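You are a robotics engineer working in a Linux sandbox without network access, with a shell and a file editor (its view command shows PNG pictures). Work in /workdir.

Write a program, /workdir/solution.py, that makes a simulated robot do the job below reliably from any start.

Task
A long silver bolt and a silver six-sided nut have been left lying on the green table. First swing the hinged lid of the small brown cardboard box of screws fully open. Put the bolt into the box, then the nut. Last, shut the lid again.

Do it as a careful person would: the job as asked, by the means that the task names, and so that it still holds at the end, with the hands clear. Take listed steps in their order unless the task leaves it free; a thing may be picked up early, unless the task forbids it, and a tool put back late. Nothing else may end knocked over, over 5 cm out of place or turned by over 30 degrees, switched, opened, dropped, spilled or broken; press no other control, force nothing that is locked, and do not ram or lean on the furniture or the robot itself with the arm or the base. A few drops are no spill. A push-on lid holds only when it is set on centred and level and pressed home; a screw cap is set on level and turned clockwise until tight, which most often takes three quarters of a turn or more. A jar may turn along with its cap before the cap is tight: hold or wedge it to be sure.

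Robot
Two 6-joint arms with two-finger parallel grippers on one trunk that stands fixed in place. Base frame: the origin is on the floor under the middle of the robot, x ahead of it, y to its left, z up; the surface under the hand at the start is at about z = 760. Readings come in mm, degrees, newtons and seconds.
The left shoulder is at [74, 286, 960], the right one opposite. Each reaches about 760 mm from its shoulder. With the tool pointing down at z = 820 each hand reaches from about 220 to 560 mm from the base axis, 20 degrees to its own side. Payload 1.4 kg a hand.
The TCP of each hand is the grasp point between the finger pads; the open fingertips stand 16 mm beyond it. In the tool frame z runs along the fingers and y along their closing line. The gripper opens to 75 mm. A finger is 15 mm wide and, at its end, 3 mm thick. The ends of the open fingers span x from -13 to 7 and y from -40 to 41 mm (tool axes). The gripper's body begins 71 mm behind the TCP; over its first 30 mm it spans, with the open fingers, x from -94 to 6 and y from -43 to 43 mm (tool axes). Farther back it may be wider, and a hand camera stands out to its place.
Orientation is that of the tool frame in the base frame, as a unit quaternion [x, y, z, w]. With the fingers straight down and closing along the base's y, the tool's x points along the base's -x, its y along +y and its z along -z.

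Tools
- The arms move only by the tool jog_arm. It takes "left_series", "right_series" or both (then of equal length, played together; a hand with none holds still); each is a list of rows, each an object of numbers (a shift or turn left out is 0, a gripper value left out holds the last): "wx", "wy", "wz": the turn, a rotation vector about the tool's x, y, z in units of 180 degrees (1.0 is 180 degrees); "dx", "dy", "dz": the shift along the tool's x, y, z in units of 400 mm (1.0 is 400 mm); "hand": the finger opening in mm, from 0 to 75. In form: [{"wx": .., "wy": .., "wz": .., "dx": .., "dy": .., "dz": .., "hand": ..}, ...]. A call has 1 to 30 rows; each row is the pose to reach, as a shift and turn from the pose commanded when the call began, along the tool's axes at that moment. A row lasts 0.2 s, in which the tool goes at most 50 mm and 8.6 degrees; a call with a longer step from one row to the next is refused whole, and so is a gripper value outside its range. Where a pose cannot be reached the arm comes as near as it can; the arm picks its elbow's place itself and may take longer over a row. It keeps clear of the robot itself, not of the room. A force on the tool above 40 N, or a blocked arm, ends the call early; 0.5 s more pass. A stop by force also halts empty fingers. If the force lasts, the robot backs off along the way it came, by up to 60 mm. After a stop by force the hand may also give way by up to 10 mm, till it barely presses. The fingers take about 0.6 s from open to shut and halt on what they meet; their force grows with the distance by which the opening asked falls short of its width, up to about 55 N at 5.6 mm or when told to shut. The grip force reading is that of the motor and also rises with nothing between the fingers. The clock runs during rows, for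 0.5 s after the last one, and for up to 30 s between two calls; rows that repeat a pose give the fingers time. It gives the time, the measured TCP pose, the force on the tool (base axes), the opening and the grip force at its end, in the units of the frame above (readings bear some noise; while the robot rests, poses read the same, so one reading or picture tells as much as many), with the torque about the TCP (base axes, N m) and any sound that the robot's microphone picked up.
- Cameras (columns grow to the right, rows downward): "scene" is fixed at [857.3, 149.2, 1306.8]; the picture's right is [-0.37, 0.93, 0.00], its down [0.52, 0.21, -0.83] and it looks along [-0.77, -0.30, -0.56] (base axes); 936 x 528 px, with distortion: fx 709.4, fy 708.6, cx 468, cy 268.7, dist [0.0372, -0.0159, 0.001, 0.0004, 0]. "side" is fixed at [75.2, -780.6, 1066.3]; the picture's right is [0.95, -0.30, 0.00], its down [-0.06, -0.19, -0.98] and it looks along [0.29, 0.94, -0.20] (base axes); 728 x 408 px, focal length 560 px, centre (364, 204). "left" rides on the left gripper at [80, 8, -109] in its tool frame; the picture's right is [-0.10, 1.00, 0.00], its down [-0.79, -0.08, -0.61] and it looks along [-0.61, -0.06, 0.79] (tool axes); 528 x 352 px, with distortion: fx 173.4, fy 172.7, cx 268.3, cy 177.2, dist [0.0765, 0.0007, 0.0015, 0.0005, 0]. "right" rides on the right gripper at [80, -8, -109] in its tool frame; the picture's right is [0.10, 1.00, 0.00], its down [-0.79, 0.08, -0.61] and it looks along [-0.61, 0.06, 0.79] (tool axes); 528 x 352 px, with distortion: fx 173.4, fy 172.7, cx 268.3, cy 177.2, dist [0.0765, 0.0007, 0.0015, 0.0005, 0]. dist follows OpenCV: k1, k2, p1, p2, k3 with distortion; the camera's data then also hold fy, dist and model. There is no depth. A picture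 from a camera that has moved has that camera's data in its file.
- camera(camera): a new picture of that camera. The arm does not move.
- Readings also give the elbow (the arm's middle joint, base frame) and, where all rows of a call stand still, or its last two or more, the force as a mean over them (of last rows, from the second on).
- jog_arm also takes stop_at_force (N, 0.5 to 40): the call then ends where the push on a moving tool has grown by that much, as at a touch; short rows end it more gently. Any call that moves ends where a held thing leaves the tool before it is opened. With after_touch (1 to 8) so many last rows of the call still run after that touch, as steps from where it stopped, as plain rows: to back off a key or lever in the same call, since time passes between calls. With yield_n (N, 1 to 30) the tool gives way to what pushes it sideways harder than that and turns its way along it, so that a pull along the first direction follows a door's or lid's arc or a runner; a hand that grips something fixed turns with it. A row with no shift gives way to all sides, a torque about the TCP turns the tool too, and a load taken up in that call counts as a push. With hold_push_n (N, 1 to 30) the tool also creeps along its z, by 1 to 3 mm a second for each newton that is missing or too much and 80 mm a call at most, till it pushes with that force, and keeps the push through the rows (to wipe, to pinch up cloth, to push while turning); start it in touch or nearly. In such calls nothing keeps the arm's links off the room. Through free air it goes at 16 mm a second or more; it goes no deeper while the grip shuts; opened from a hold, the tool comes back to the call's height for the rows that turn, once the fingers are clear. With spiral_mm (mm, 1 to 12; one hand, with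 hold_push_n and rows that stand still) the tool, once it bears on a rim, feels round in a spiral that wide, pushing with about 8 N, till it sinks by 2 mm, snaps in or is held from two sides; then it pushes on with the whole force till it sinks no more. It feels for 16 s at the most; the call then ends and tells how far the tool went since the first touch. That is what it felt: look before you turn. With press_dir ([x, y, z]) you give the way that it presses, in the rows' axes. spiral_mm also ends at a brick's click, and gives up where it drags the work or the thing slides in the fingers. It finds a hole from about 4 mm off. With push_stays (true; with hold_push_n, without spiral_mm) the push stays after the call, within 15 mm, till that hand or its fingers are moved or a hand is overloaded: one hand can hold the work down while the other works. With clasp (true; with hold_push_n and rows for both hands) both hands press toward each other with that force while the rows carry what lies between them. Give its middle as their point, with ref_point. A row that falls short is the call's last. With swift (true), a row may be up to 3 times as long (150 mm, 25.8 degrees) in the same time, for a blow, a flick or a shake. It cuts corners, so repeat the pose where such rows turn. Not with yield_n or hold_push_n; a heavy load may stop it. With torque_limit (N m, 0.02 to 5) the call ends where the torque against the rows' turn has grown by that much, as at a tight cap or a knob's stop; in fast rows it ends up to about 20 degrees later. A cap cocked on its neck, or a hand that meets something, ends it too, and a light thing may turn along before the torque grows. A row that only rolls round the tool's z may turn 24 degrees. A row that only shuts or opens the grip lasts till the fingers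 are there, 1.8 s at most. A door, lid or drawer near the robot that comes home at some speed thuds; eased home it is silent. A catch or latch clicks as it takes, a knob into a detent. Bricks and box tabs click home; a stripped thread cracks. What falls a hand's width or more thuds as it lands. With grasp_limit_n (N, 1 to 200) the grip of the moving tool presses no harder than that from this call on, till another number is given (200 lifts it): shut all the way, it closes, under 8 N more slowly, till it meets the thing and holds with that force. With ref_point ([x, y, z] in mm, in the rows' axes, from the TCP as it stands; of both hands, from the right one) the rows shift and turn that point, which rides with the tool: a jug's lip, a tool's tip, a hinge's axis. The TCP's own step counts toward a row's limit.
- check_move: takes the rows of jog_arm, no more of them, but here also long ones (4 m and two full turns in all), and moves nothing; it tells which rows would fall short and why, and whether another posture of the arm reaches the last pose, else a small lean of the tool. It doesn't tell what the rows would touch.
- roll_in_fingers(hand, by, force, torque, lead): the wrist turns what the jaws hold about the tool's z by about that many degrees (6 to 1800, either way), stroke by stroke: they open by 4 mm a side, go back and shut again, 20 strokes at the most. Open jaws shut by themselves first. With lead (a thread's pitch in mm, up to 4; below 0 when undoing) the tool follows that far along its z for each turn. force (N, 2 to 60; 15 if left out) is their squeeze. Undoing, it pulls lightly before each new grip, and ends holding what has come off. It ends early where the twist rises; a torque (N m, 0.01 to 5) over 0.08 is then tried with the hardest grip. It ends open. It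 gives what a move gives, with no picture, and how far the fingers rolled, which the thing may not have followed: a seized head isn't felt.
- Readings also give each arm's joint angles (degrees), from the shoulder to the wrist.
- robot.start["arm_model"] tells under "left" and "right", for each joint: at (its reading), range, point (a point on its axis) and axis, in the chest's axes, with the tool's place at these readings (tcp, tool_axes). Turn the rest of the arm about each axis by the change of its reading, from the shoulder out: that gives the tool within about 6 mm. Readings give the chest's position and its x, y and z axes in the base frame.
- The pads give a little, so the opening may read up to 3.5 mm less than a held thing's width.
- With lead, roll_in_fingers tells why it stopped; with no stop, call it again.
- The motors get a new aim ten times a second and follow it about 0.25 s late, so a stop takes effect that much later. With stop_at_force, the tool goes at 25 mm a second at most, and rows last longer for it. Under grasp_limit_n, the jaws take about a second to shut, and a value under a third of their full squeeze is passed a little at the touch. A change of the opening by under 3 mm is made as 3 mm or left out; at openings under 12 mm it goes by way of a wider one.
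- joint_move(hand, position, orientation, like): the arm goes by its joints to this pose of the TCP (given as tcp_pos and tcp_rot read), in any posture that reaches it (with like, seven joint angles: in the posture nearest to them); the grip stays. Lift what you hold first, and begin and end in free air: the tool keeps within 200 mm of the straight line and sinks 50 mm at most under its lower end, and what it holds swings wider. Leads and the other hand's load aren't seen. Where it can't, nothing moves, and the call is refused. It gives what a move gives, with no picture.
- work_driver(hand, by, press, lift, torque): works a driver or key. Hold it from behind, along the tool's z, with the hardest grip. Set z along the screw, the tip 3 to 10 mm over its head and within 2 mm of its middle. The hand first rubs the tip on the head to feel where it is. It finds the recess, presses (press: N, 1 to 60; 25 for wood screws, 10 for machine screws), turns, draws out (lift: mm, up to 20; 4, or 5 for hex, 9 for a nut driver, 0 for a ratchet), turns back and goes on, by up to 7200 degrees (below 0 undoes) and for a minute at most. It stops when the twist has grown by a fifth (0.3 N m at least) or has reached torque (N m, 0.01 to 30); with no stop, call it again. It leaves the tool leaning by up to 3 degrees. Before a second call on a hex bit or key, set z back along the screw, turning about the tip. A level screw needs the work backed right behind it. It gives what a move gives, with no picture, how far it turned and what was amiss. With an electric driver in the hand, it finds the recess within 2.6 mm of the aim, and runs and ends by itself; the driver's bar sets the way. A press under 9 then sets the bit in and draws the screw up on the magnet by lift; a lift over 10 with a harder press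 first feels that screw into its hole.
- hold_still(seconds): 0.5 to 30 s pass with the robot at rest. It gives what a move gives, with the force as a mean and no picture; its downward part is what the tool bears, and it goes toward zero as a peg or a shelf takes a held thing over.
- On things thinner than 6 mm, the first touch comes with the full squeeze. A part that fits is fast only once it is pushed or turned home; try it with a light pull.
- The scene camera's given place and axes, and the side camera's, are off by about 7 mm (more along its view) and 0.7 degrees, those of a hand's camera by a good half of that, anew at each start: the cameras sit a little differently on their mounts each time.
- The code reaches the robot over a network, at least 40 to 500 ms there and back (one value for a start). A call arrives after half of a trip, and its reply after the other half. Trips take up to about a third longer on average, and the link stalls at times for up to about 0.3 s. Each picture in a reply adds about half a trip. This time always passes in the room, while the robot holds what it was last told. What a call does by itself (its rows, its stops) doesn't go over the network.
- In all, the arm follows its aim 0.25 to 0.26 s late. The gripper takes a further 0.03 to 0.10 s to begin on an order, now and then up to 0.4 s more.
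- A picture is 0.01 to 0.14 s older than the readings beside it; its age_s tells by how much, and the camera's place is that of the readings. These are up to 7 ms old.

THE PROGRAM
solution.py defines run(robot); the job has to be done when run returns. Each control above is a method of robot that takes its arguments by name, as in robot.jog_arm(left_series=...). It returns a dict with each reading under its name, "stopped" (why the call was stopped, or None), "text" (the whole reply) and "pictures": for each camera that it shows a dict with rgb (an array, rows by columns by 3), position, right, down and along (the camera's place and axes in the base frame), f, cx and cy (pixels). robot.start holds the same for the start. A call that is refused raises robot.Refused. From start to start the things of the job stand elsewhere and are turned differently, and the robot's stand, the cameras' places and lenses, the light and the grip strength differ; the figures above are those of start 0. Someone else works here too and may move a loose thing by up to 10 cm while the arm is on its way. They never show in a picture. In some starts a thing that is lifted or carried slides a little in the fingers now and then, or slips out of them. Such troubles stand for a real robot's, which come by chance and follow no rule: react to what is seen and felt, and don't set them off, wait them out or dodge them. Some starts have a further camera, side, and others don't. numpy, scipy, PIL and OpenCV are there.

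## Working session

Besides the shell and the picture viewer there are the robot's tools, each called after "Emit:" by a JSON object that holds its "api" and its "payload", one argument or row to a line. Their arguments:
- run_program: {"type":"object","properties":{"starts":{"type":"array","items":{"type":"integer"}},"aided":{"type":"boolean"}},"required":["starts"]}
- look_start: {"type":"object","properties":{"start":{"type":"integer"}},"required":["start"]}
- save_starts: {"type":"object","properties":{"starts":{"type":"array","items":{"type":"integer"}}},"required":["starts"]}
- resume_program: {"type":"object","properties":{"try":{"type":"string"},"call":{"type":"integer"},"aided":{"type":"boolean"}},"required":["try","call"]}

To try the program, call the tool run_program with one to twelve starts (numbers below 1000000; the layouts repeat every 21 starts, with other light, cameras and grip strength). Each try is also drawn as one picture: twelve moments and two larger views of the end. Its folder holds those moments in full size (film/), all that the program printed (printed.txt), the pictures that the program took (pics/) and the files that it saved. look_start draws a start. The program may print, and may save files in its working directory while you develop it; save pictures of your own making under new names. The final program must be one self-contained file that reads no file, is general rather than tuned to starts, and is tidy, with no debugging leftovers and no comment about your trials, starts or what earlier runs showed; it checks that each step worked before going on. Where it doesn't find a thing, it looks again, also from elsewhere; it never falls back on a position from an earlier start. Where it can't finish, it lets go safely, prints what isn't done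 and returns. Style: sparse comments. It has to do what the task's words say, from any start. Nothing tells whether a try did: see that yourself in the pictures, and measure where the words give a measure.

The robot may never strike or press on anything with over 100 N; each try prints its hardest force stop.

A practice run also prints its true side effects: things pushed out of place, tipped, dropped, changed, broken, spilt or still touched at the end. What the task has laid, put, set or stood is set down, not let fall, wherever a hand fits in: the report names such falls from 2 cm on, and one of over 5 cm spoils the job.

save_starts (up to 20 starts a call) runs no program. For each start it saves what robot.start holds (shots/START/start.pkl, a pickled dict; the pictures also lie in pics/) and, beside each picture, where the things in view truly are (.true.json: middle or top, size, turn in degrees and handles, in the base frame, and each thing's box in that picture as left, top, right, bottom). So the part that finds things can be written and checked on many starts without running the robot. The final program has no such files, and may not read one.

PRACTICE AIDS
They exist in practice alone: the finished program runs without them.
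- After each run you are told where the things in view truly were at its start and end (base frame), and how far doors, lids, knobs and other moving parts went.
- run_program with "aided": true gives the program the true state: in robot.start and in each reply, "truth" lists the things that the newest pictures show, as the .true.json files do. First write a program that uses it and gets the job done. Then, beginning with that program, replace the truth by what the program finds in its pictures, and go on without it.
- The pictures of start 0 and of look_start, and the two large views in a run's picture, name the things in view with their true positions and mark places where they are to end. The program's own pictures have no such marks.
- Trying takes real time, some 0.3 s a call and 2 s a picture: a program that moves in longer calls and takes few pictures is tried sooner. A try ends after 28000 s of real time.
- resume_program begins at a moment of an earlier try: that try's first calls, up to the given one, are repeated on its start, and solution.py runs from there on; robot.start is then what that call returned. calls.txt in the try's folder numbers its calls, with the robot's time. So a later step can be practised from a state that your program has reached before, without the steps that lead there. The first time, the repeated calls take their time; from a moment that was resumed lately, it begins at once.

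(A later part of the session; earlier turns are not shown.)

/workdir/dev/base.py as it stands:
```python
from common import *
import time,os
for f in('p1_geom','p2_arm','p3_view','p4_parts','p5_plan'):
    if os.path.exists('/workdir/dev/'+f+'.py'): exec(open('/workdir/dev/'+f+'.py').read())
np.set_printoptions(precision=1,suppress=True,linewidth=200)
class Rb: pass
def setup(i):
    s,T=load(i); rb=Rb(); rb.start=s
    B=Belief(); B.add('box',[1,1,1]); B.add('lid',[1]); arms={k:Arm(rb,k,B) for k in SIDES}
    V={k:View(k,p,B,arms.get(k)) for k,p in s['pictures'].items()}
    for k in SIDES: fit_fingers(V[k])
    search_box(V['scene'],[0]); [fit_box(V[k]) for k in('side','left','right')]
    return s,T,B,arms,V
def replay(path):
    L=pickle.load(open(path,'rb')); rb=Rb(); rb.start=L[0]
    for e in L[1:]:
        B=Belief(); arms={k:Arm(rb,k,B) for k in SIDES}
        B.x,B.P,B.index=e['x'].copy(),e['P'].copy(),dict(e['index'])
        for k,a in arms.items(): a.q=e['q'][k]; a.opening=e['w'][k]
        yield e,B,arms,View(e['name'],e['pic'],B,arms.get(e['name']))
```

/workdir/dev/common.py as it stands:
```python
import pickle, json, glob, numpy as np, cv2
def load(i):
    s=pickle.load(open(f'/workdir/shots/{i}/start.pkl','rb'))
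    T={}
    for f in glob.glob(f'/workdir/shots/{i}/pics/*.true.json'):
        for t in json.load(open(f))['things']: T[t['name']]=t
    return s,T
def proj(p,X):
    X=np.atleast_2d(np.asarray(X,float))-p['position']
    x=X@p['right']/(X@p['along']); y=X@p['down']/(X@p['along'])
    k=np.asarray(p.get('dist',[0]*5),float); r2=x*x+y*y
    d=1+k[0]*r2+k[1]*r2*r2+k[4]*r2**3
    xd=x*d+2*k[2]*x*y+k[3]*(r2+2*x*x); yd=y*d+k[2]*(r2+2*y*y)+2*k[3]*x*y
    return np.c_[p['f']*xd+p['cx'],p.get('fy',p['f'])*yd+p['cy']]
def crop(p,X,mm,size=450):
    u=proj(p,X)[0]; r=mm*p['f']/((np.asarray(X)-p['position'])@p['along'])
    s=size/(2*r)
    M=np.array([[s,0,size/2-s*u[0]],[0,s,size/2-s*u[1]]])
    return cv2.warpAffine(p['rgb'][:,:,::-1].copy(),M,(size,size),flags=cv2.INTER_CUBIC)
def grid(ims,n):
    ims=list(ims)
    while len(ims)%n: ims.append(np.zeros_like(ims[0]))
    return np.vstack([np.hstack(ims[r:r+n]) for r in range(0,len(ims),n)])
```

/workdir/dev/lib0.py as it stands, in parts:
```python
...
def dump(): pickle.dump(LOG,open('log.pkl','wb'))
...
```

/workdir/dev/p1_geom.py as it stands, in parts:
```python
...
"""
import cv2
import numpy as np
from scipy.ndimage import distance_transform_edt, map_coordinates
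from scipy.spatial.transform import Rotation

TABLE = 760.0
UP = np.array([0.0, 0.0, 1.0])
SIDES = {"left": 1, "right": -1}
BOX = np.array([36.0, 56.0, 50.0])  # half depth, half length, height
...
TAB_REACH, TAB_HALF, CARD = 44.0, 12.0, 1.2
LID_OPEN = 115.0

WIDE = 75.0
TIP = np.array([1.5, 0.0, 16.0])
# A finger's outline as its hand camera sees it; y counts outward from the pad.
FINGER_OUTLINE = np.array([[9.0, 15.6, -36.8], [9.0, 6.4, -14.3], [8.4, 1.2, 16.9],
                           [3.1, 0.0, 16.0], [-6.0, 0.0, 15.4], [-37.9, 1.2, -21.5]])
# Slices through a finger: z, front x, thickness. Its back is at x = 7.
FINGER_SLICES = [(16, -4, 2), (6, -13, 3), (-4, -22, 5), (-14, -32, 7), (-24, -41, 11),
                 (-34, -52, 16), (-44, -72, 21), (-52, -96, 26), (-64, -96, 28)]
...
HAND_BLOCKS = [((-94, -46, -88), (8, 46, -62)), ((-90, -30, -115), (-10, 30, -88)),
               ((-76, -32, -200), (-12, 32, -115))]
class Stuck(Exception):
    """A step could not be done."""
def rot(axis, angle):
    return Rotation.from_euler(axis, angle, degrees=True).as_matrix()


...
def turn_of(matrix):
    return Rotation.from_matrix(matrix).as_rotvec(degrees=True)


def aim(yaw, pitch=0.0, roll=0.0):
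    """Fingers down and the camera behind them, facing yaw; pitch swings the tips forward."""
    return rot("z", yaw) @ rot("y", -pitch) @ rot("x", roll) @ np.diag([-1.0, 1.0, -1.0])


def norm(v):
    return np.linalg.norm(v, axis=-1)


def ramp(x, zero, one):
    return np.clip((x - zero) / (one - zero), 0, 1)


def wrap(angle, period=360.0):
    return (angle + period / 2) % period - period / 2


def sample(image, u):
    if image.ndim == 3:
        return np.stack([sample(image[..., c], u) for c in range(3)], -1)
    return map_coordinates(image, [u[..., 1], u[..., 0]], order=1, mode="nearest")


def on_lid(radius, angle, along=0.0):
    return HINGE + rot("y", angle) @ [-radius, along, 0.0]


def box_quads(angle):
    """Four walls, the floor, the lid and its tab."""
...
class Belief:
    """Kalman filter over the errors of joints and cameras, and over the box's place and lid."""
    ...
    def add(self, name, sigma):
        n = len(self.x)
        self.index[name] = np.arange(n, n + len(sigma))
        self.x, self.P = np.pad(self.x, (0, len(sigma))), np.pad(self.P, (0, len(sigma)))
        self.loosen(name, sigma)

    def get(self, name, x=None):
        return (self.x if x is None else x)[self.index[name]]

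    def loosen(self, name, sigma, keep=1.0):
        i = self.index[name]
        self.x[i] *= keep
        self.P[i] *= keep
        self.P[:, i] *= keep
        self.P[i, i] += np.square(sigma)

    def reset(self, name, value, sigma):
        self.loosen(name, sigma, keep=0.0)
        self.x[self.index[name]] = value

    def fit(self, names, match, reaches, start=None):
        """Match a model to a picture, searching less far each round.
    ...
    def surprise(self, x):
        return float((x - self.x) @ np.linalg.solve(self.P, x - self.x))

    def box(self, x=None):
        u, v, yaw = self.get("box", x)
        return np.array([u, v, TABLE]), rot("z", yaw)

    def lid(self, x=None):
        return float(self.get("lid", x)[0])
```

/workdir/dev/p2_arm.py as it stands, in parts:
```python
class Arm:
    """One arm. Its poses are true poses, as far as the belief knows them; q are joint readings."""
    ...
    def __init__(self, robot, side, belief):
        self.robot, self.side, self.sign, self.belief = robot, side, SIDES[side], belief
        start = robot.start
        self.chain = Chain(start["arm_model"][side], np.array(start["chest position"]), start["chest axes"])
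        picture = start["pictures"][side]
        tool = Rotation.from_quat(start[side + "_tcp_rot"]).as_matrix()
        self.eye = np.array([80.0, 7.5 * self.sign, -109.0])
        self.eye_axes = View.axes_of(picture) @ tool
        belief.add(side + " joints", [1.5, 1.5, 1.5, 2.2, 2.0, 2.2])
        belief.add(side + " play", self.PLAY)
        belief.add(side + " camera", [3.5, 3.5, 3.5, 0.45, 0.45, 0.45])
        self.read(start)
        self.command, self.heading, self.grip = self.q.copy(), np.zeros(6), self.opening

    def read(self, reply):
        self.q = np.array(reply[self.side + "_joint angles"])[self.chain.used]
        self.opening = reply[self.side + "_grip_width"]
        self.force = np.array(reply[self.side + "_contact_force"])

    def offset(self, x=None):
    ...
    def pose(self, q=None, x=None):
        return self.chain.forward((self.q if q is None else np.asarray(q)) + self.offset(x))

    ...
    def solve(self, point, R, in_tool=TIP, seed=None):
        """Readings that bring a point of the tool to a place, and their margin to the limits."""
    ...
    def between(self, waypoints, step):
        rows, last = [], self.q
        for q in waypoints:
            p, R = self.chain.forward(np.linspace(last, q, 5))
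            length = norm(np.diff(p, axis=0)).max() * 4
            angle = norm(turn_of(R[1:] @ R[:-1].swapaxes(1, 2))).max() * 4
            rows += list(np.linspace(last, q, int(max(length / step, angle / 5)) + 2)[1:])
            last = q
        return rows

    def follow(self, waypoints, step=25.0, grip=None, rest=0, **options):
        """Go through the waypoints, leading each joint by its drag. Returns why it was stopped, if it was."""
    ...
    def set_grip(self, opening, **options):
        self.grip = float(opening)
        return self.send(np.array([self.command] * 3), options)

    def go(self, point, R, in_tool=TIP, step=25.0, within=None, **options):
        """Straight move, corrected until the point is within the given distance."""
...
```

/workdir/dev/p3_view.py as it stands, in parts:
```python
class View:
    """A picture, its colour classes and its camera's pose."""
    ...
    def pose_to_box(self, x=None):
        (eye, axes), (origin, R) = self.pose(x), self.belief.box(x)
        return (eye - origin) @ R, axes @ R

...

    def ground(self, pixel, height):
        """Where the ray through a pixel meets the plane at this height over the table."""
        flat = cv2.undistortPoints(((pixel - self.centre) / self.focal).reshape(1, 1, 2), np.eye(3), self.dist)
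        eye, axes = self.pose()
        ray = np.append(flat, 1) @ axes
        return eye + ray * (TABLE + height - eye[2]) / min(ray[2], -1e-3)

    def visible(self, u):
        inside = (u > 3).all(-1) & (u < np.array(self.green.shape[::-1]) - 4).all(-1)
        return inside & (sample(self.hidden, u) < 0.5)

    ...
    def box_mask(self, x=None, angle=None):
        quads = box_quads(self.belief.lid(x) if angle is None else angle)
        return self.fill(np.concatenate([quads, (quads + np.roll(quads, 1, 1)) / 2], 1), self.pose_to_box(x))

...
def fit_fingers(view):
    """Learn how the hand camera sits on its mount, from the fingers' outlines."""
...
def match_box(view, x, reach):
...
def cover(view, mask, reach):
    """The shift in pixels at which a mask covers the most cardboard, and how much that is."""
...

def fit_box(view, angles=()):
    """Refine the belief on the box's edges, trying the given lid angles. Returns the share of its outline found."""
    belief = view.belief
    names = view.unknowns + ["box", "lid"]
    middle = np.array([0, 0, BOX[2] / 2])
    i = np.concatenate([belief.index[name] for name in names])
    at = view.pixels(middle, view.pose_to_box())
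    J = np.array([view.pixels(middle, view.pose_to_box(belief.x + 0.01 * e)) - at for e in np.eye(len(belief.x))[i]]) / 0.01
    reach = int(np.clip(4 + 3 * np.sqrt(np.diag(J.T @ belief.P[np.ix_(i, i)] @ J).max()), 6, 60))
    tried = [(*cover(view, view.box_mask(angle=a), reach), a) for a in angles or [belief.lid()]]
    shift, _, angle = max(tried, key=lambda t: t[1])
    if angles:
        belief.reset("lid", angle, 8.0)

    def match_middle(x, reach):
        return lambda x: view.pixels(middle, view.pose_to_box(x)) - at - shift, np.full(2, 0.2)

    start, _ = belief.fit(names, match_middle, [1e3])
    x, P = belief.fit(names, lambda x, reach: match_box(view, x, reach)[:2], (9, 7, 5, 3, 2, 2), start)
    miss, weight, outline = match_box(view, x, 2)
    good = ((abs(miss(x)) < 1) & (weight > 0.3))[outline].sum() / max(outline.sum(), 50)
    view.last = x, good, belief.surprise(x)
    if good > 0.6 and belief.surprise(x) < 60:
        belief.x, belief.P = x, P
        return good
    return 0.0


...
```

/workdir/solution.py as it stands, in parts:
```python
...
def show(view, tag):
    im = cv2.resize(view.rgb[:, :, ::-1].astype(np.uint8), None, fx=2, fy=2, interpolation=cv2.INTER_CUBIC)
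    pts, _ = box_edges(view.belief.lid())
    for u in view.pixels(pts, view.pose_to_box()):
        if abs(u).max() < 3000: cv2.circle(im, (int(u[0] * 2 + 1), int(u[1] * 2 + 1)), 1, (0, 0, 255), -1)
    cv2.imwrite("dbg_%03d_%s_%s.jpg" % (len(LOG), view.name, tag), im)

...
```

View /tmp/a.png

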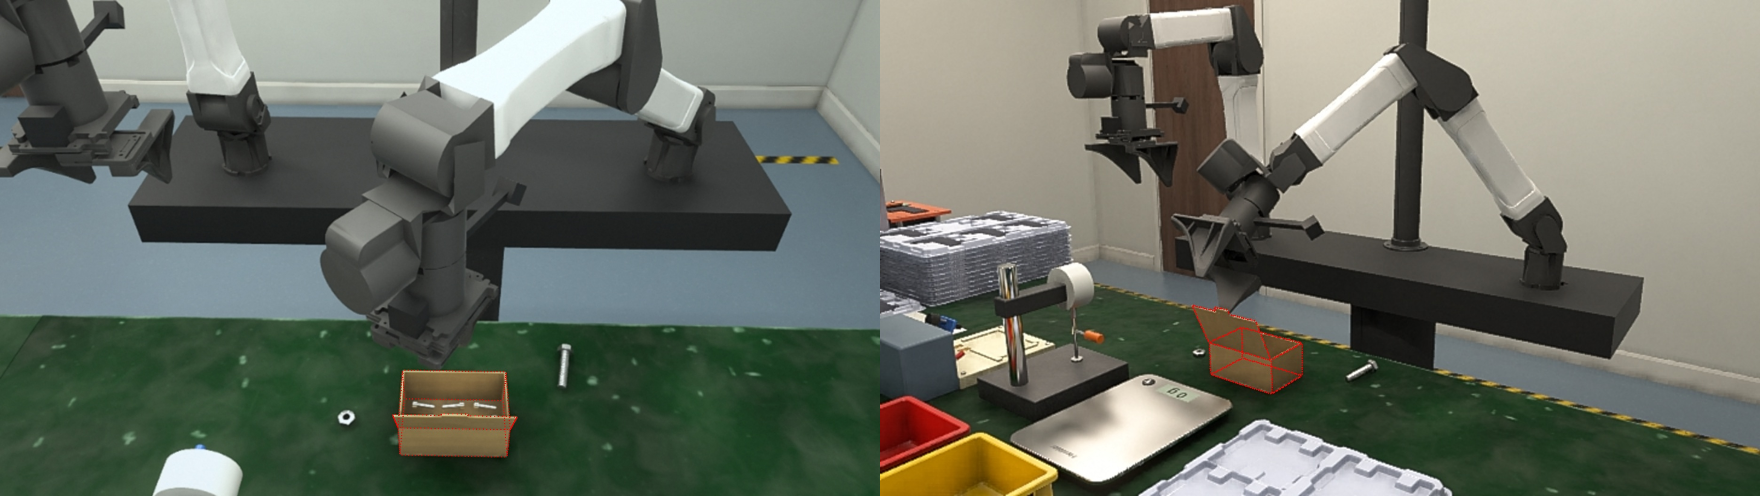

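```bash
cd /workdir/dev; python - <<'E'
import re
s=open('p1_geom.py').read()
s=s.replace('''import cv2
import numpy as np
from scipy.ndimage import distance_transform_edt, map_coordinates
''','''from collections import namedtuple
from itertools import product

import cv2
import numpy as np
from scipy.ndimage import binary_opening, distance_transform_edt, map_coordinates
''')
s=s.replace('''LID_OPEN = 115.0
''','''LID_OPEN = 115.0
LID_ANGLES = (0, 12, 25, 40, 55, 70, 85, 100, 115)

# length and top as it lies; width: between the fingers; opening: for the approach
Part = namedtuple("Part", "name length top width opening")
BOLT = Part("bolt", 58.0, 10.0, 10.0, 28.0)
NUT = Part("nut", 18.0, 8.0, 16.0, 34.0)
Sighting = namedtuple("Sighting", "part centre yaw whole weight")
''')
s=s.replace('''        return np.array([u, v, TABLE]), rot("z", yaw)
''','''        return np.array([u, v, TABLE]), rot("z", yaw)

    def from_box(self, points):
        origin, R = self.box()
        return origin + np.asarray(points, float) @ R.T
''')
open('p1_geom.py','w').write(s)

s=open('p2_arm.py').read()
s=s.replace("angle / 5)) + 2","angle / 4.5)) + 2")
s=s.replace("        self.read(start)\n","        self.calibrated = 0.0\n        self.read(start)\n")
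s=s.replace('''        self.force = np.array(reply[self.side + "_contact_force"])\n''','')
open('p2_arm.py','w').write(s)

s=open('p3_view.py').read()
a=s.index('    def ground(self'); b=s.index('    def visible')
s=s[:a]+'''    def ground(self, u, height):
        """Where the rays through pixels meet the plane at this height over the table."""
        flat = cv2.undistortPoints(((u - self.centre) / self.focal).reshape(-1, 1, 2), np.eye(3), self.dist)
        eye, axes = self.pose()
        rays = np.c_[flat[:, 0], np.ones(len(flat))] @ axes
        return eye + rays * (TABLE + height - eye[2]) / np.minimum(rays[:, 2:], -1e-3)

'''+s[b:]
a=s.index('def fit_box(')
s=s[:a]+'''def pixel_reach(view, names, point):
    """How far from its expected pixel a point of the box may show."""
    belief = view.belief
    i = np.concatenate([belief.index[name] for name in names])
    at = view.pixels(point, view.pose_to_box())
    J = np.array([view.pixels(point, view.pose_to_box(belief.x + 0.01 * e)) - at for e in np.eye(len(belief.x))[i]]) / 0.01
    return int(np.clip(4 + 3 * np.sqrt(np.diag(J.T @ belief.P[np.ix_(i, i)] @ J).max()), 6, 60))


def fit_box(view):
    """Refine the belief on the box's edges. Returns the share of its outline found."""
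    belief = view.belief
    names = view.unknowns + ["box", "lid"]
    middle = np.array([0, 0, BOX[2] / 2])
    shift, _ = cover(view, view.box_mask(), pixel_reach(view, names, middle))
    at = view.pixels(middle, view.pose_to_box()) + shift

    def match_middle(x, reach):
        return lambda x: view.pixels(middle, view.pose_to_box(x)) - at, np.full(2, 0.2)

    start, _ = belief.fit(names, match_middle, [1e3])
    x, P = belief.fit(names, lambda x, reach: match_box(view, x, reach)[:2], (9, 7, 5, 3, 2, 2), start)
    miss, weight, outline = match_box(view, x, 2)
    good = ((abs(miss(x)) < 1) & (weight > 0.3))[outline].sum() / max(outline.sum(), 50)
    if good > 0.7 and belief.surprise(x) < 60:
        belief.x, belief.P = x, P
        return good
    return 0.0


def search_box(view, yaws, angles):
    """Look for the box among all cardboard-coloured patches of a picture."""
    belief = view.belief
    saved = belief.x.copy(), belief.P.copy()
    patches = cv2.morphologyEx((view.brown * (1 - view.hidden) > 0.5).astype(np.uint8), cv2.MORPH_OPEN, np.ones((3, 3), np.uint8))
    _, _, stats, centres = cv2.connectedComponentsWithStats(patches)
    options = []
    for area, spot in zip(stats[1:, cv2.CC_STAT_AREA], view.ground(centres, 35)[1:]):
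        size = area * (norm(spot - view.pose()[0]) / view.focal[0]) ** 2
        if size < 2000 or not (180 < spot[0] < 720 and abs(spot[1]) < 520):
            continue
        for yaw, angle in product(yaws, angles):
            belief.reset("box", [*spot[:2], yaw], [30, 30, 10])
            mask = view.box_mask(angle=angle)
            covered = cover(view, mask, 25)[1]
            options.append((covered / max(mask.sum(), area) - abs(yaw) / 1e4, spot, yaw, angle))
    for _, spot, yaw, angle in sorted(options, key=lambda o: -o[0])[:4]:
        belief.reset("box", [*spot[:2], yaw], [30, 30, 10])
        belief.reset("lid", angle, 8.0 if len(angles) > 1 else 2.0)
        if fit_box(view):
            return True
    belief.x, belief.P = saved
    return False


def track_box(views, angles):
    """Bring box and lid up to date, trying the given lid angles. Returns whether the box was seen."""
    belief = views[0].belief
    belief.loosen("box", [1.0, 1.0, 0.5])
    saved = belief.x.copy(), belief.P.copy()
    covered = [sum(cover(view, view.box_mask(angle=angle), 6)[1] for view in views) for angle in angles]
    best = 0.0, saved
    for k in np.argsort(covered)[::-1][:2]:
        belief.x, belief.P = saved[0].copy(), saved[1].copy()
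        belief.reset("lid", angles[k], 6.0 if len(angles) > 1 else 2.0)
        fits = [fit_box(view) for view in views]
        if max(fits) > 0.8 and sum(fits) > best[0]:
            best = sum(fits), (belief.x, belief.P)
    belief.x, belief.P = best[1]
    return best[0] > 0


def find_box(views, yaws, angles):
    for view in views:
        if search_box(view, yaws, angles):
            for other in views:
                fit_box(other)
            return True
    return False
'''
open('p3_view.py','w').write(s)
E
cat > p4_parts.py <<'E'


def find_parts(view):
    """Bolts and nuts: silver patches of the right size that lie by themselves on the green table."""
    r, g, b = np.moveaxis(view.smooth + 1, 2, 0)
    grey = (r + b) / 2
    box = cv2.dilate(view.box_mask(), np.ones((3, 3), np.uint8)) > 0
    seen = ~box & (view.hidden < 0.5)
    seen[:3] = seen[-3:] = seen[:, :3] = seen[:, -3:] = False
    count, labels, stats, _ = cv2.connectedComponentsWithStats(((grey - 0.72 * g > 6) & seen).astype(np.uint8))
    found = []
    for label, (left, top, w, h, area) in enumerate(stats[1:], 1):
        if not 15 < area < 6000:
            continue
        near = np.s_[max(top - 7, 0):top + h + 7, max(left - 7, 0):left + w + 7]
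        gap = distance_transform_edt(labels[near] != label)
        ring = (gap > 2) & (gap < 6)
        table = ring & seen[near]
        if table.sum() < 0.3 * ring.sum() or (table | ring & box[near]).sum() < 0.6 * ring.sum():
            continue
        red, green, blue = view.smooth[near][(gap == 0) & (g[near] >= np.percentile(g[near][gap == 0], 60))].mean(0)
        if (view.green[near][table].mean() < 0.75 or green > 0.56 * (red + blue) or not 0.75 < blue / red < 1.25
                or green < 1.5 * np.median(g[near][table])):
            continue
        dim, bright = np.median(grey[near][table]), (red + blue) / 2
        weight = ramp((grey[near] - dim) / (bright - dim), 0.2, 0.7) * ramp(g[near] / grey[near], 1.3, 1.15)
        weight *= (gap < 1.5) & seen[near]
        rows, columns = np.nonzero(weight)
        if len(rows) < 10:
            continue
        pixels = np.c_[columns + near[1].start, rows + near[0].start]
        cut = ((weight > 0.3) & (distance_transform_edt(seen[near]) < 1.5)).sum() if not seen[near].all() else 0
        found += measure_patch(view, pixels, weight[rows, columns], cut < 3)
    return found


def measure_patch(view, pixels, weight, whole):
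    found = []
    for part in (BOLT, NUT):
        points, beside, below = (view.ground(pixels + step, part.top)[:, :2] for step in ([0, 0], [1, 0], [0, 1]))
        (ax, ay), (bx, by) = (beside - points).T, (below - points).T
        areas = abs(ax * by - ay * bx)
        mass = weight * areas
        centre = mass @ points / mass.sum()
        if not (230 < centre[0] < 640 and abs(centre[1]) < 450):
            continue
        spread, axes = np.linalg.eigh(np.cov(points.T, aweights=mass))
        width, length = np.sqrt(12 * np.maximum(spread, 0))
        slack = 1.5 * np.sqrt(areas.mean())
        if part is BOLT and (46 if whole else 25) < length < 66 + 3 * slack and 5 < width < 14 + 3 * slack:
            axis = axes[:, 1]
            along = ((points - centre) @ axis)[weight > 0.3]
            centre += axis * (along.min() + along.max()) / 2
            yaw = np.degrees(np.arctan2(axis[1], axis[0]))
        elif part is NUT and 12 < length < 22 + 3 * slack and 6 < width:
            z = (points - centre) @ [1, 1j]
            yaw = np.angle(mass @ z ** 6, deg=True) / 6
        else:
            continue
        found.append(Sighting(part, np.append(centre, TABLE), yaw, whole, min(1.0, 2.0 / slack) * (1.0 if whole else 0.3)))
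    return found


def likeliest(sightings, part):
    """The best sighting of the place that most pictures agree on."""
    mine = [s for s in sightings if s.part is part]
    return max(mine, default=None, key=lambda s: s.weight + sum(t.weight for t in mine if norm(t.centre - s.centre) < 30))
E
cat > p5_plan.py <<'E'


def fill_with_balls(low, high, spacing):
    axes = [np.linspace(a + 0.4 * spacing, b - 0.4 * spacing, max(2, round((b - a) / spacing))) for a, b in zip(low, high)]
    return [[*centre, 0.55 * spacing] for centre in product(*axes)]


def hand_balls(opening, sign):
    """The hand as balls (tool x, y, z, radius): its fingers, and the rest."""
    heights, fronts, thicks = np.array(FINGER_SLICES, float)[::-1].T
    fingers = []
    for z in np.arange(15.0, -64, -5):
        front, thick = np.interp(z, heights, fronts), np.interp(z, heights, thicks)
        for x, side in product(np.linspace(front + 1, 6, int((7 - front) / 6) + 2), (1, -1)):
            fingers += [[x, side * (opening / 2 + y), z, 1.5] for y in (1.0, thick - 1)]
    rest = [[x, 7.5 * sign, -109, 8] for x in range(0, 70, 10)] + [[80, 7.5 * sign, -116, 22]]
    for block, spacing in zip(HAND_BLOCKS, (12, 16, 22)):
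        rest += fill_with_balls(*block, spacing)
    return np.array(fingers), np.array(rest, float)


def part_balls(part, centre, axis):
    half = max(part.length / 2 - 9, 0)
    return np.array([[*(centre + s * axis), 10] for s in np.linspace(-half, half, int(half / 4) + 1)])


def lying(sighting):
    return part_balls(sighting.part, sighting.centre + UP * 7, rot("z", sighting.yaw)[:, 0])


class Room:
    """What the arms must keep clear of. Clutter is all that was never seen in front of the green table."""

    CELL = 8.0
    CORNER = np.array([240.0, -560.0, TABLE + 4])

    def __init__(self, belief):
        self.belief = belief
        self.cells = self.CORNER + self.CELL * np.moveaxis(np.indices((62, 140, 28)), 0, -1)
        self.free = np.zeros(self.cells.shape[:3], bool)
        self.clutter = None
        self.things = {}

    def carve(self, view):
        left = ~self.free
        u = view.pixels(self.cells[left], view.pose())
        green = cv2.morphologyEx(view.green * (view.smooth[..., 1] > 20), cv2.MORPH_OPEN, np.ones((3, 3), np.uint8))
        self.free[left] = view.visible(u) & (sample(green, u) > 0.8)
        self.clutter = None

    def to_clutter(self, points):
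        if self.clutter is None:
            origin, R = self.belief.box()
            by_box = (abs(((self.cells[:, :, 0] - origin) @ R)[..., :2]) < BOX[:2] + 25).all(-1)
            self.free[by_box, 0] = True
            table = self.free[:, :, 0]
            taken = binary_opening(np.pad(~table & (table.cumsum(0) > 0), 4, "edge"), np.ones((5, 5)))[4:-4, 4:-4]
            solid = np.pad(taken[..., None] & ~self.free, ((0, 0), (0, 0), (0, 12)))
            solid[-1, :, 0] = True
            self.clutter = (distance_transform_edt(~solid) - 0.5) * self.CELL
        return map_coordinates(self.clutter, np.moveaxis((points - self.CORNER) / self.CELL, -1, 0), order=1, mode="nearest")

    def to_box(self, points, lid):
        origin, R = self.belief.box()
        local = (points - origin) @ R
        gaps = np.full(points.shape[:-1], 40.0)
        near = (abs(local - [15, 0, 50]) < [95, 95, 115]).all(-1)
        quads = box_quads(lid)
        for quad in quads:
            edges = quad[[1, 3]] - quad[0]
            offset = local[near] - quad[0]
            foot = np.clip(offset @ edges.T / (edges ** 2).sum(1), 0, 1) @ edges
            gaps[near] = np.minimum(gaps[near], norm(offset - foot) - CARD / 2)
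        return gaps

    def risk(self, arm, q, opening, lid=None, load=None, skip=None, margin=10.0):
        """A cost for each posture: 0 with room to spare, 1 or more where it would touch something."""
        p, R, axes, joints = arm.chain.joints(q + arm.offset())
        fingers, rest = hand_balls(opening, arm.sign)
        balls = np.concatenate([rest, fingers] if load is None else [rest, fingers, load])
        links = [joints[4] + 25 * axes[4], joints[3], 0.7 * joints[3] + 0.3 * joints[2]]
        points = np.concatenate([np.stack(links, -2), p[..., None, :] + balls[:, :3] @ R.swapaxes(-1, -2)], -2)
        radius = np.concatenate([[42, 48, 40], balls[:, 3]])
        to_base = np.maximum(points[..., 0] - 170, points[..., 2] - 855)
        gaps = [(self.to_clutter(points) - radius, 25.0), (to_base - radius, 20.0),
                ((points[..., 2] - TABLE - radius)[..., :len(rest)], 25.0)]
        if lid is not None:
            gaps.append((self.to_box(points, lid) - radius - 1, margin))
        for name, things in self.things.items():
            if name != skip:
                gaps += [(norm(points - thing[:3]) - radius - thing[3], 6.0) for thing in things]
        return np.max([np.maximum(1 - gap.min(-1) / wanted, 0) ** 2 for gap, wanted in gaps], 0)


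Move = namedtuple("Move", "cost arm R in_tool way pitch")


def cheapest(room, options, opening, **conditions):
    """The best move; its own cost is added to those of nearing joint limits and obstacles."""
    ranked = []
    for arm in {option.arm.side: option.arm for option in options}.values():
        mine = [option for option in options if option.arm is arm]
        ways = np.array([option.way for option in mine])
        turns = np.repeat([[option.R] for option in mine], ways.shape[1], 1)
        tools = np.array([option.R @ option.in_tool for option in mine])[:, None]
        q, margin = arm.solve(ways - tools, turns, np.zeros(3))
        strain = np.maximum(12 - margin.min(1), 0) ** 2 / 40 + np.maximum(35 - q[..., 2].min(1), 0) / 5
        ranked += [(o.cost + s, o, w) for o, s, w, m in zip(mine, strain, q, margin.min(1)) if m > 2]
    best = None
    for cost, option, q in sorted(ranked, key=lambda r: r[0]):
        if best and cost >= best.cost:
            break
        risk = room.risk(option.arm, q, opening, **conditions).max()
        if risk < 1 and (best is None or cost + 10 * risk < best.cost):
            best = option._replace(cost=cost + 10 * risk)
    return best


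def pad_point(pitch):
    """The point of the fingertips that goes to the middle of a low part."""
    return TIP + [abs(pitch) / 10 * np.sign(pitch), 0, 0]


def tip_drop(R, in_tool, opening):
    """How far the lowest corner of the fingertips lies under a point of the tool."""
    corners = np.array([[x, y, TIP[2]] for x in (-4, 7) for y in (-opening / 2, opening / 2)])
    return float(((in_tool - corners) @ R[2]).max())


def grip_shift(part, pitch):
    """Along the bolt, the fingers stay clear of the head at whichever end it is."""
    return 0.3 * pitch - 6 if part is BOLT else 0.0


def grasp_spot(sighting, R, pitch):
    """Where the pad point is when the fingertips, around the part, stand on the table."""
    forward = np.cross(UP, R[:, 1])
    forward *= -np.sign(forward @ R[:, 0]) / norm(forward)
    part = sighting.part
    return sighting.centre + grip_shift(part, pitch) * forward + UP * tip_drop(R, pad_point(pitch), part.width)


def way_up(R):
    """Upward, leaning sideways with the fingers."""
    up = UP - (UP @ R[:, 1]) * R[:, 1]
    return up / up[2]


def load_balls(part, pitch):
    R = aim(0, pitch)
    centre = pad_point(pitch) + np.array([-grip_shift(part, pitch), 0, 7 - tip_drop(R, pad_point(pitch), 0)]) @ R
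    return part_balls(part, centre, R[0])


def plan_drop(room, arm, part, pitch, lid, beside=None):
    """How to set a part, gripped with this pitch, on the screws in the box, off the place already taken."""
    options = []
    for yaw, change, roll, across, along in product((-90, 90), (0, 10, -10), (0, 8, -8, 16, -16), (0, -5, 5),
                                                    (12, 0) if part is BOLT else (34, 20, 0)):
        along *= -np.sign(yaw)
        on_bolt = beside is not None and abs(along - beside) < (BOLT.length + NUT.length) / 2 + 4
        R = room.belief.box()[1] @ aim(yaw, pitch + change, roll)
        spot = grasp_spot(Sighting(part, room.belief.from_box([across, along, 0]), 0, True, 1), R, pitch)
        way = [spot + UP * z for z in (BOX[2] + 25, 45, 22 if on_bolt else 9)]
        cost = abs(change) / 8 + abs(roll) / 10 + abs(across) / 20 + 3 * on_bolt - abs(along) / 30
        options.append(Move(cost, arm, R, pad_point(pitch), way, pitch))
    return cheapest(room, options, part.width + 8, lid=lid, load=load_balls(part, pitch), skip=part.name, margin=7.0)


def plan_grasp(room, arms, sighting, lid, then):
    """How to take a part from the table. then(arm, pitch) gives the move that follows, or None."""
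    part, options = sighting.part, []
    for arm, pitch in product(arms, (0, 15, 30)):
        if norm(sighting.centre - arm.chain.point[0]) > 720:
            continue
        after = then(arm, pitch)
        if after is None:
            continue
        for spin, roll in product(range(0, 360, 180 if part is BOLT else 30), (0, 8, -8, 16, -16, 24, -24)):
            if part is NUT and abs(roll) > 16:
                continue
            R = aim(sighting.yaw + spin, pitch, roll)
            way = [grasp_spot(sighting, R, pitch) + way_up(R) * z for z in (60, 30, 0)]
            cost = after.cost + pitch / 12 + (roll / 10) ** 2 + 2 * (spin % 60 > 0) + norm(turn_of(after.R @ R.T)) / 120
            options.append(Move(cost, arm, R, pad_point(pitch), way, pitch))
    return cheapest(room, options, part.opening, lid=lid, skip=part.name) if options else None


def plan_shift(room, arm, part, pitch):
    """How to lay a part on a free spot beside the box."""
    options = []
    for across, along, yaw in product((-70, -40, -100, -10), (150, 180, 120, 210), (60, 30, 90, 0)):
        centre = room.belief.from_box([across, along * arm.sign, 0])
        if centre[0] > 320:
            R = aim(-yaw * arm.sign, pitch)
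            spot = grasp_spot(Sighting(part, centre, 0, True, 1), R, pitch)
            cost = abs(across + 60) / 40 + abs(along - 150) / 40 + abs(yaw - 60) / 40
            options.append(Move(cost, arm, R, pad_point(pitch), [spot + UP * 60, spot], pitch))
    return cheapest(room, options, part.opening + 20, lid=LID_OPEN, load=load_balls(part, pitch), skip=part.name, margin=30.0)


def finger_tip(R, toward):
    """The inner tip edge of that open finger which lies farther in the given direction."""
    return TIP + [0, np.sign(R[:, 1] @ toward) * WIDE / 2, 0]


def opening_arc(start, end):
    angles = np.linspace(start, end, int(abs(end - start) / 10) + 2)
    return [on_lid(np.interp(angle, [15, 50], [73, 66]), angle) for angle in angles]


def plan_opening(room, arms, lid):
    """The hand leans forward and lifts the lid's tab with its lower finger."""
    options = []
    if lid < 23:
        way = [[-64, 0, 38], [-52, 0, 36], [-37, 0, 38]] + opening_arc(0, LID_OPEN)[::4]
    else:
        arc = opening_arc(lid - 15, LID_OPEN)
        way = [arc[0] + [-30, 0, 20], arc[0] + [-15, 0, 10], arc[0], arc[-1]]
    for arm, yaw, lean, swing in product(arms, (-90, 90), (55, 45, 65), (0, 15, -15, 30, -30)):
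        R = room.belief.box()[1] @ rot("z", swing) @ rot("y", -lean) @ aim(yaw)
        cost = abs(lean - 55) / 8 + abs(swing) / 8 - arm.sign * room.belief.get("box")[1] / 100
        options.append(Move(cost, arm, R, finger_tip(R, -UP), room.belief.from_box(way), 0))
    return cheapest(room, options, WIDE)


def plan_shutting(room, arms, lid):
    """The far finger reaches behind the lid and draws it down."""
    options, box = [], room.belief.box()[1]
    behind = rot("y", lid) @ (18 * UP)
    for arm, yaw, pitch, lean, along in product(arms, (-90, 90), (0, 15, 30, 45), (0, 10, 18), (0, 25)):
        way = [on_lid(105, lid) + behind, on_lid(62, lid) + behind] + [on_lid(62, a) for a in np.linspace(lid, 0, 9)]
        R = box @ rot("y", -lean) @ aim(yaw, pitch)
        tip = finger_tip(R, box[:, 0]) + [5.5 * (pitch > 0), 0, 0]
        way = room.belief.from_box(np.array(way) + [0, -np.sign(yaw) * along, 0])
        options.append(Move(pitch / 20 + lean / 8 + along / 12, arm, R, tip, way, pitch))
    return cheapest(room, options, WIDE)


def plan_travel(room, arm, goal, opening, **conditions):
    """Waypoints to a posture: straight if that is safe, else by a higher way, nearer to the robot."""
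    (p0, R0), (p1, R1) = arm.pose(), arm.pose(goal)
    middle = (arm.q + goal) / 2
    pm, Rm = arm.pose(middle)
    ends = room.risk(arm, np.array([arm.q, goal]), opening, **conditions).max()
    ways = [[goal]]
    for lift, pull in product((0, 30, 70, 120, 170), (0, 80, 160)):
        height = max(min(p0[2], p1[2]), TABLE + BOX[2] + 40) + lift
        stops = [(p0, R0, arm.q), (pm - [pull, 0, 0], Rm, middle), (p1, R1, goal)]
        solved = [arm.solve(np.array([*p[:2], max(p[2], height)]), R, np.zeros(3), seed) for p, R, seed in stops]
        ways.append([q for q, margin in solved if margin > 2] + [goal])
    best = None
    for way in ways:
        risk = room.risk(arm, np.array(arm.between(way, 12.0)), opening, **conditions)
        cost = max(risk.max(), ends) + risk.mean() / 2
        if risk.max() <= ends + 0.02 and ends < 0.5:
            return way
        if best is None or cost < best[0]:
            best = cost, way
    return best[1]
E
cat > p6_job.py <<'E'


class Job:
    def __init__(self, robot):
        self.robot, self.belief = robot, Belief()
        self.belief.add("box", [30, 30, 10])
        self.belief.add("lid", [2])
        self.arms = {side: Arm(robot, side, self.belief) for side in SIDES}
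        self.room = Room(self.belief)
        self.cameras = sorted(robot.start["pictures"], key=lambda name: name in SIDES)
        self.known = False
        self.sightings = []
        self.holder = None
        self.inside = {}
        self.todo = ["open the lid", "put in the bolt", "put in the nut", "shut the lid"]

    # Seeing

    def view(self, name, picture=None):
        arm = self.arms.get(name)
        view = View(name, picture or self.robot.camera(camera=name)["pictures"][name], self.belief, arm)
        if arm and arm is not self.holder and arm.calibrated < 2:
            arm.calibrated += fit_fingers(view)
        return view

    def look(self, *names, lid_moved=False):
        """Bring box and lid up to date, with the other cameras too if need be. Returns the views, or None."""
        views = [self.view(name) for name in names]
        angles = LID_ANGLES if lid_moved else [self.belief.lid()]
        if self.known and track_box(views, angles):
            return views
        views += [self.view(name) for name in self.cameras if name not in names]
        yaws = self.belief.get("box")[2] + np.arange(-30, 31, 15) if self.known else range(-180, 180, 15)
        if not (self.known and track_box(views, LID_ANGLES) or find_box(views, yaws, angles)
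                or not lid_moved and find_box(views, yaws, LID_ANGLES)):
            return None
        self.known = True
        return views

    def take_stock(self, views):
        for view in views:
            self.room.carve(view)
        self.sightings = [s for view in views for s in find_parts(view)]
        seen = [likeliest(self.sightings, part) for part in (BOLT, NUT) if part.name not in self.inside]
        self.room.things = {s.part.name: lying(s) for s in seen if s}

    def survey(self):
        """Step back and look at everything."""
        for arm in self.arms.values():
            self.park(arm)
        views = self.look(*self.cameras, lid_moved=self.known)
        for arm in self.lookouts() if views is None else ():
            views = self.look(arm.side, lid_moved=True)
            if views:
                self.park(arm)
                break
        if views is None:
            raise Stuck("the box is not in sight")
        self.take_stock(views)

    def lookouts(self):
        """Take the hands to other viewpoints, one after the other."""
        for arm in self.arms.values():
            for x, y, yaw in ((370, 250, -10), (340, 90, -20), (460, 110, -80)):
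                q, margin = arm.solve(np.array([x, y * arm.sign, TABLE + 170]), aim(yaw * arm.sign, 15))
                if margin > 2 and (not self.known or self.room.risk(arm, q, WIDE, lid=self.belief.lid()) < 0.3):
                    self.travel(arm, q, WIDE)
                    yield arm
            self.park(arm)

    # Moving

    def travel(self, arm, goal, grip, load=None, skip=None):
        """Returns whether the arm got there."""
        way = [goal]
        if self.known:
            opening = max(grip, arm.opening)
            way = plan_travel(self.room, arm, goal, opening, lid=self.belief.lid(), load=load, skip=skip, margin=18.0)
        stopped = arm.follow(way, 35.0 if load is None else 20.0, grip)
        return not stopped and norm(arm.pose()[0] - arm.pose(goal)[0]) < 20

    def park(self, arm):
        q, _ = arm.solve(np.array([290.0, 330.0 * arm.sign, TABLE + 200]), aim(-35 * arm.sign))
        for _ in range(2):
            if abs(arm.q - q).max() > 6:
                self.travel(arm, q, WIDE)

    def begin(self, move, grip, **conditions):
        """Bring the move's arm to its first point, with the other arm out of the way."""
        for arm in self.arms.values():
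            if arm is not move.arm:
                self.park(arm)
        return self.travel(move.arm, move.arm.solve(move.way[0], move.R, move.in_tool)[0], grip, **conditions)

    def sweep(self, move, points, step=10.0):
        arm = move.arm
        q, margin = arm.solve(np.array(points), np.array([move.R] * len(points)), move.in_tool, arm.q)
        return margin.min() > 0 and not arm.follow(q, step)

    def box_stayed(self, arm):
        """Look again. Returns how far the box has shifted, or None if that calls for a new plan."""
        before, lid = self.belief.get("box"), self.belief.lid()
        seen = self.look(arm.side, "scene")
        change = self.belief.get("box") - before
        if seen and norm(change[:2]) < 10 and abs(change[2]) < 5 and abs(self.belief.lid() - lid) < 8:
            return np.append(change[:2], 0)
        return None

    # The lid

    def open_lid(self):
        for _ in range(6):
            if self.belief.lid() > LID_OPEN - 4:
                return
            self.lift_lid()
            self.survey()
        raise Stuck("the lid does not open")

    def lift_lid(self):
        belief = self.belief
        move = plan_opening(self.room, self.arms.values(), belief.lid())
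        if move is None:
            raise Stuck("the lid's tab is out of reach")
        arm, start = move.arm, 0 if belief.lid() < 23 else belief.lid() - 15
        if not self.begin(move, WIDE):
            return
        shift = np.zeros(3)
        for point, within in zip(move.way[1:3], (1.5, None)):
            change = self.box_stayed(arm)
            if change is None:
                return
            shift += change
            arm.go(point + shift, move.R, move.in_tool, step=7.0, within=within)
        for end in (50, 104):
            if end > start:
                if not (self.sweep(move, belief.from_box(opening_arc(start, end)))
                        and self.look(arm.side, "scene", lid_moved=True) and belief.lid() > end - 20):
                    return
                start = end
        for _ in range(3):
            rest = LID_OPEN - 1 - belief.lid()
            if rest < 1.5:
                break
            push = belief.from_box(on_lid(66, LID_OPEN - 1)) - belief.from_box(on_lid(66, belief.lid()))
            arm.go(arm.point(move.in_tool) + push, move.R, move.in_tool, step=4.0)
            belief.reset("lid", belief.lid() + rest / 2, 5.0)
            self.look(arm.side, "scene")
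        self.sweep(move, [belief.from_box(on_lid(72, 80))])

    def shut_lid(self):
        for _ in range(6):
            if self.belief.lid() < 2.5:
                return
            self.lower_lid()
            self.survey()
        raise Stuck("the lid does not shut")

    def lower_lid(self):
        move = plan_shutting(self.room, self.arms.values(), self.belief.lid())
        if move is None:
            raise Stuck("the lid is out of reach")
        arm = move.arm
        shift = self.box_stayed(arm) if self.begin(move, WIDE) else None
        if shift is None:
            return
        way = move.way + shift
        arm.go(way[0], move.R, move.in_tool, step=8.0, within=3.0)
        if self.sweep(move, [*way[1:], way[-1] - 2 * UP]):
            self.belief.reset("lid", 0.0, 5.0)
        self.sweep(move, [way[-1] + 40 * UP], 15.0)

    # The parts

    def locate(self, part):
        sighting = likeliest(self.sightings, part)
        for arm in self.lookouts() if sighting is None else ():
            sighting = likeliest(find_parts(self.view(arm.side)), part)
            if sighting:
                break
        return sighting

    def grasp_for_box(self, sighting, lid=None):
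        lid = self.belief.lid() if lid is None else lid
        return plan_grasp(self.room, self.arms.values(), sighting, lid, lambda arm, pitch: self.drop_for(arm, sighting.part, pitch))

    def grasp_for_shift(self, sighting):
        return plan_grasp(self.room, self.arms.values(), sighting, self.belief.lid(),
                          lambda arm, pitch: plan_shift(self.room, arm, sighting.part, pitch))

    def drop_for(self, arm, part, pitch):
        lid = self.belief.lid() if self.belief.lid() > 100 else LID_OPEN
        return plan_drop(self.room, arm, part, pitch, lid, self.inside.get(BOLT.name))

    def close_look(self, arm, sighting, reach):
        view = self.view(arm.side)
        near = [s for s in find_parts(view) if s.part is sighting.part and norm(s.centre - sighting.centre) < reach]
        return min(near, default=None, key=lambda s: norm(s.centre - sighting.centre) + 30 * (not s.whole))

    def pick(self, sighting, plan):
        """Take a part off the table. Returns the move that did it, or None."""
        part = sighting.part
        for _ in range(4):
            move = plan(sighting)
            if move is None or not self.begin(move, part.opening):
                return None
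            arm, before = move.arm, sighting
            views = self.look(arm.side, "scene")
            if views is None:
                return None
            self.room.carve(views[0])
            near = [s for s in find_parts(views[0]) if s.part is part and norm(s.centre - before.centre) < 140]
            if not near:
                return None
            sighting = min(near, key=lambda s: norm(s.centre - before.centre) + 30 * (not s.whole))
            self.room.things[part.name] = lying(sighting)
            twist = wrap(sighting.yaw - before.yaw, 180 if part is BOLT else 60)
            if norm(sighting.centre - before.centre) < 6 and abs(twist) < 8:
                break
        else:
            return None
        R = rot("z", twist) @ move.R
        for height, within in ((24, 1.5), (6, 1.5)):
            arm.go(grasp_spot(sighting, R, move.pitch) + way_up(R) * height, R, move.in_tool, step=10.0, within=within)
            again = self.close_look(arm, sighting, 12)
            if again is None:
                arm.go(move.way[0], R, move.in_tool)
                return None
            if again.whole:
                sighting = again
        spot = grasp_spot(sighting, R, move.pitch)
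        arm.go(spot - 5 * UP, R, move.in_tool, step=5.0)
        arm.set_grip(0)
        self.holder = arm
        arm.go(spot + way_up(R) * 30, R, move.in_tool, step=8.0)
        if self.holds(part):
            del self.room.things[part.name]
            return move
        self.let_go()
        return None

    def holds(self, part):
        return 5 < self.holder.opening < part.width + 5

    def let_go(self):
        """Open the hand that is shut, with what it may hold lowered first."""
        arm, self.holder = self.holder, None
        if arm is None:
            return
        tip, R = arm.point(), arm.pose()[1]
        if arm.opening > 3:
            lowest = np.array([*tip[:2], TABLE + 1])
            arm.go(lowest, R, step=6.0, stop_at_force=15)
        arm.set_grip(arm.opening + 10)
        arm.go(tip + UP * max(TABLE + 60 - tip[2], 0), R)

    def set_down(self, part, move, shift=0.0):
        """Lower the part along the move's way, open a little and rise. Returns whether it was held to the end."""
        arm, way = move.arm, np.array(move.way) + shift
        arm.go(way[0], move.R, move.in_tool, step=10.0, within=2.0)
        for point in way[1:]:
            if not self.holds(part):
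                break
            arm.go(point, move.R, move.in_tool, step=8.0)
        held = self.holds(part)
        arm.set_grip(arm.opening + 8)
        self.holder = None
        arm.go(way[0] + 20 * UP, move.R, move.in_tool, step=10.0)
        return held

    def carry_to_box(self, part, grasp):
        arm = grasp.arm
        for _ in range(4):
            move = self.drop_for(arm, part, grasp.pitch)
            if move is None:
                break
            arrived = self.begin(move, 0, load=load_balls(part, grasp.pitch))
            if not self.holds(part):
                break
            shift = self.box_stayed(arm)
            if arrived and shift is not None:
                if self.set_down(part, move, shift):
                    self.inside[part.name] = ((move.way[-1] - self.belief.box()[0]) @ self.belief.box()[1])[1]
                self.look(arm.side)
                return
        self.let_go()

    def shift_part(self, sighting):
        """Lay a part where it can be taken with the lid open."""
        grasp = self.pick(sighting, self.grasp_for_shift)
        if grasp:
            move = plan_shift(self.room, grasp.arm, sighting.part, grasp.pitch)
            if move and self.begin(move, 0, load=load_balls(sighting.part, grasp.pitch)):
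                self.set_down(sighting.part, move)
            self.let_go()
        self.survey()

    def clear_the_way(self):
        for part, _ in product((BOLT, NUT), range(3)):
            sighting = None if part.name in self.inside else self.locate(part)
            if sighting and self.grasp_for_box(sighting, LID_OPEN) is None:
                self.shift_part(sighting)

    def put_in(self, part):
        for _ in range(8):
            self.open_lid()
            sighting = self.locate(part)
            if sighting is None:
                raise Stuck(f"the {part.name} is not in sight")
            if self.grasp_for_box(sighting) is None:
                if self.grasp_for_shift(sighting) is None:
                    self.shut_lid()
                self.clear_the_way()
                continue
            grasp = self.pick(sighting, self.grasp_for_box)
            if grasp:
                self.carry_to_box(part, grasp)
            self.survey()
            if part.name in self.inside:
                return
        raise Stuck(f"the {part.name} could not be brought into the box")

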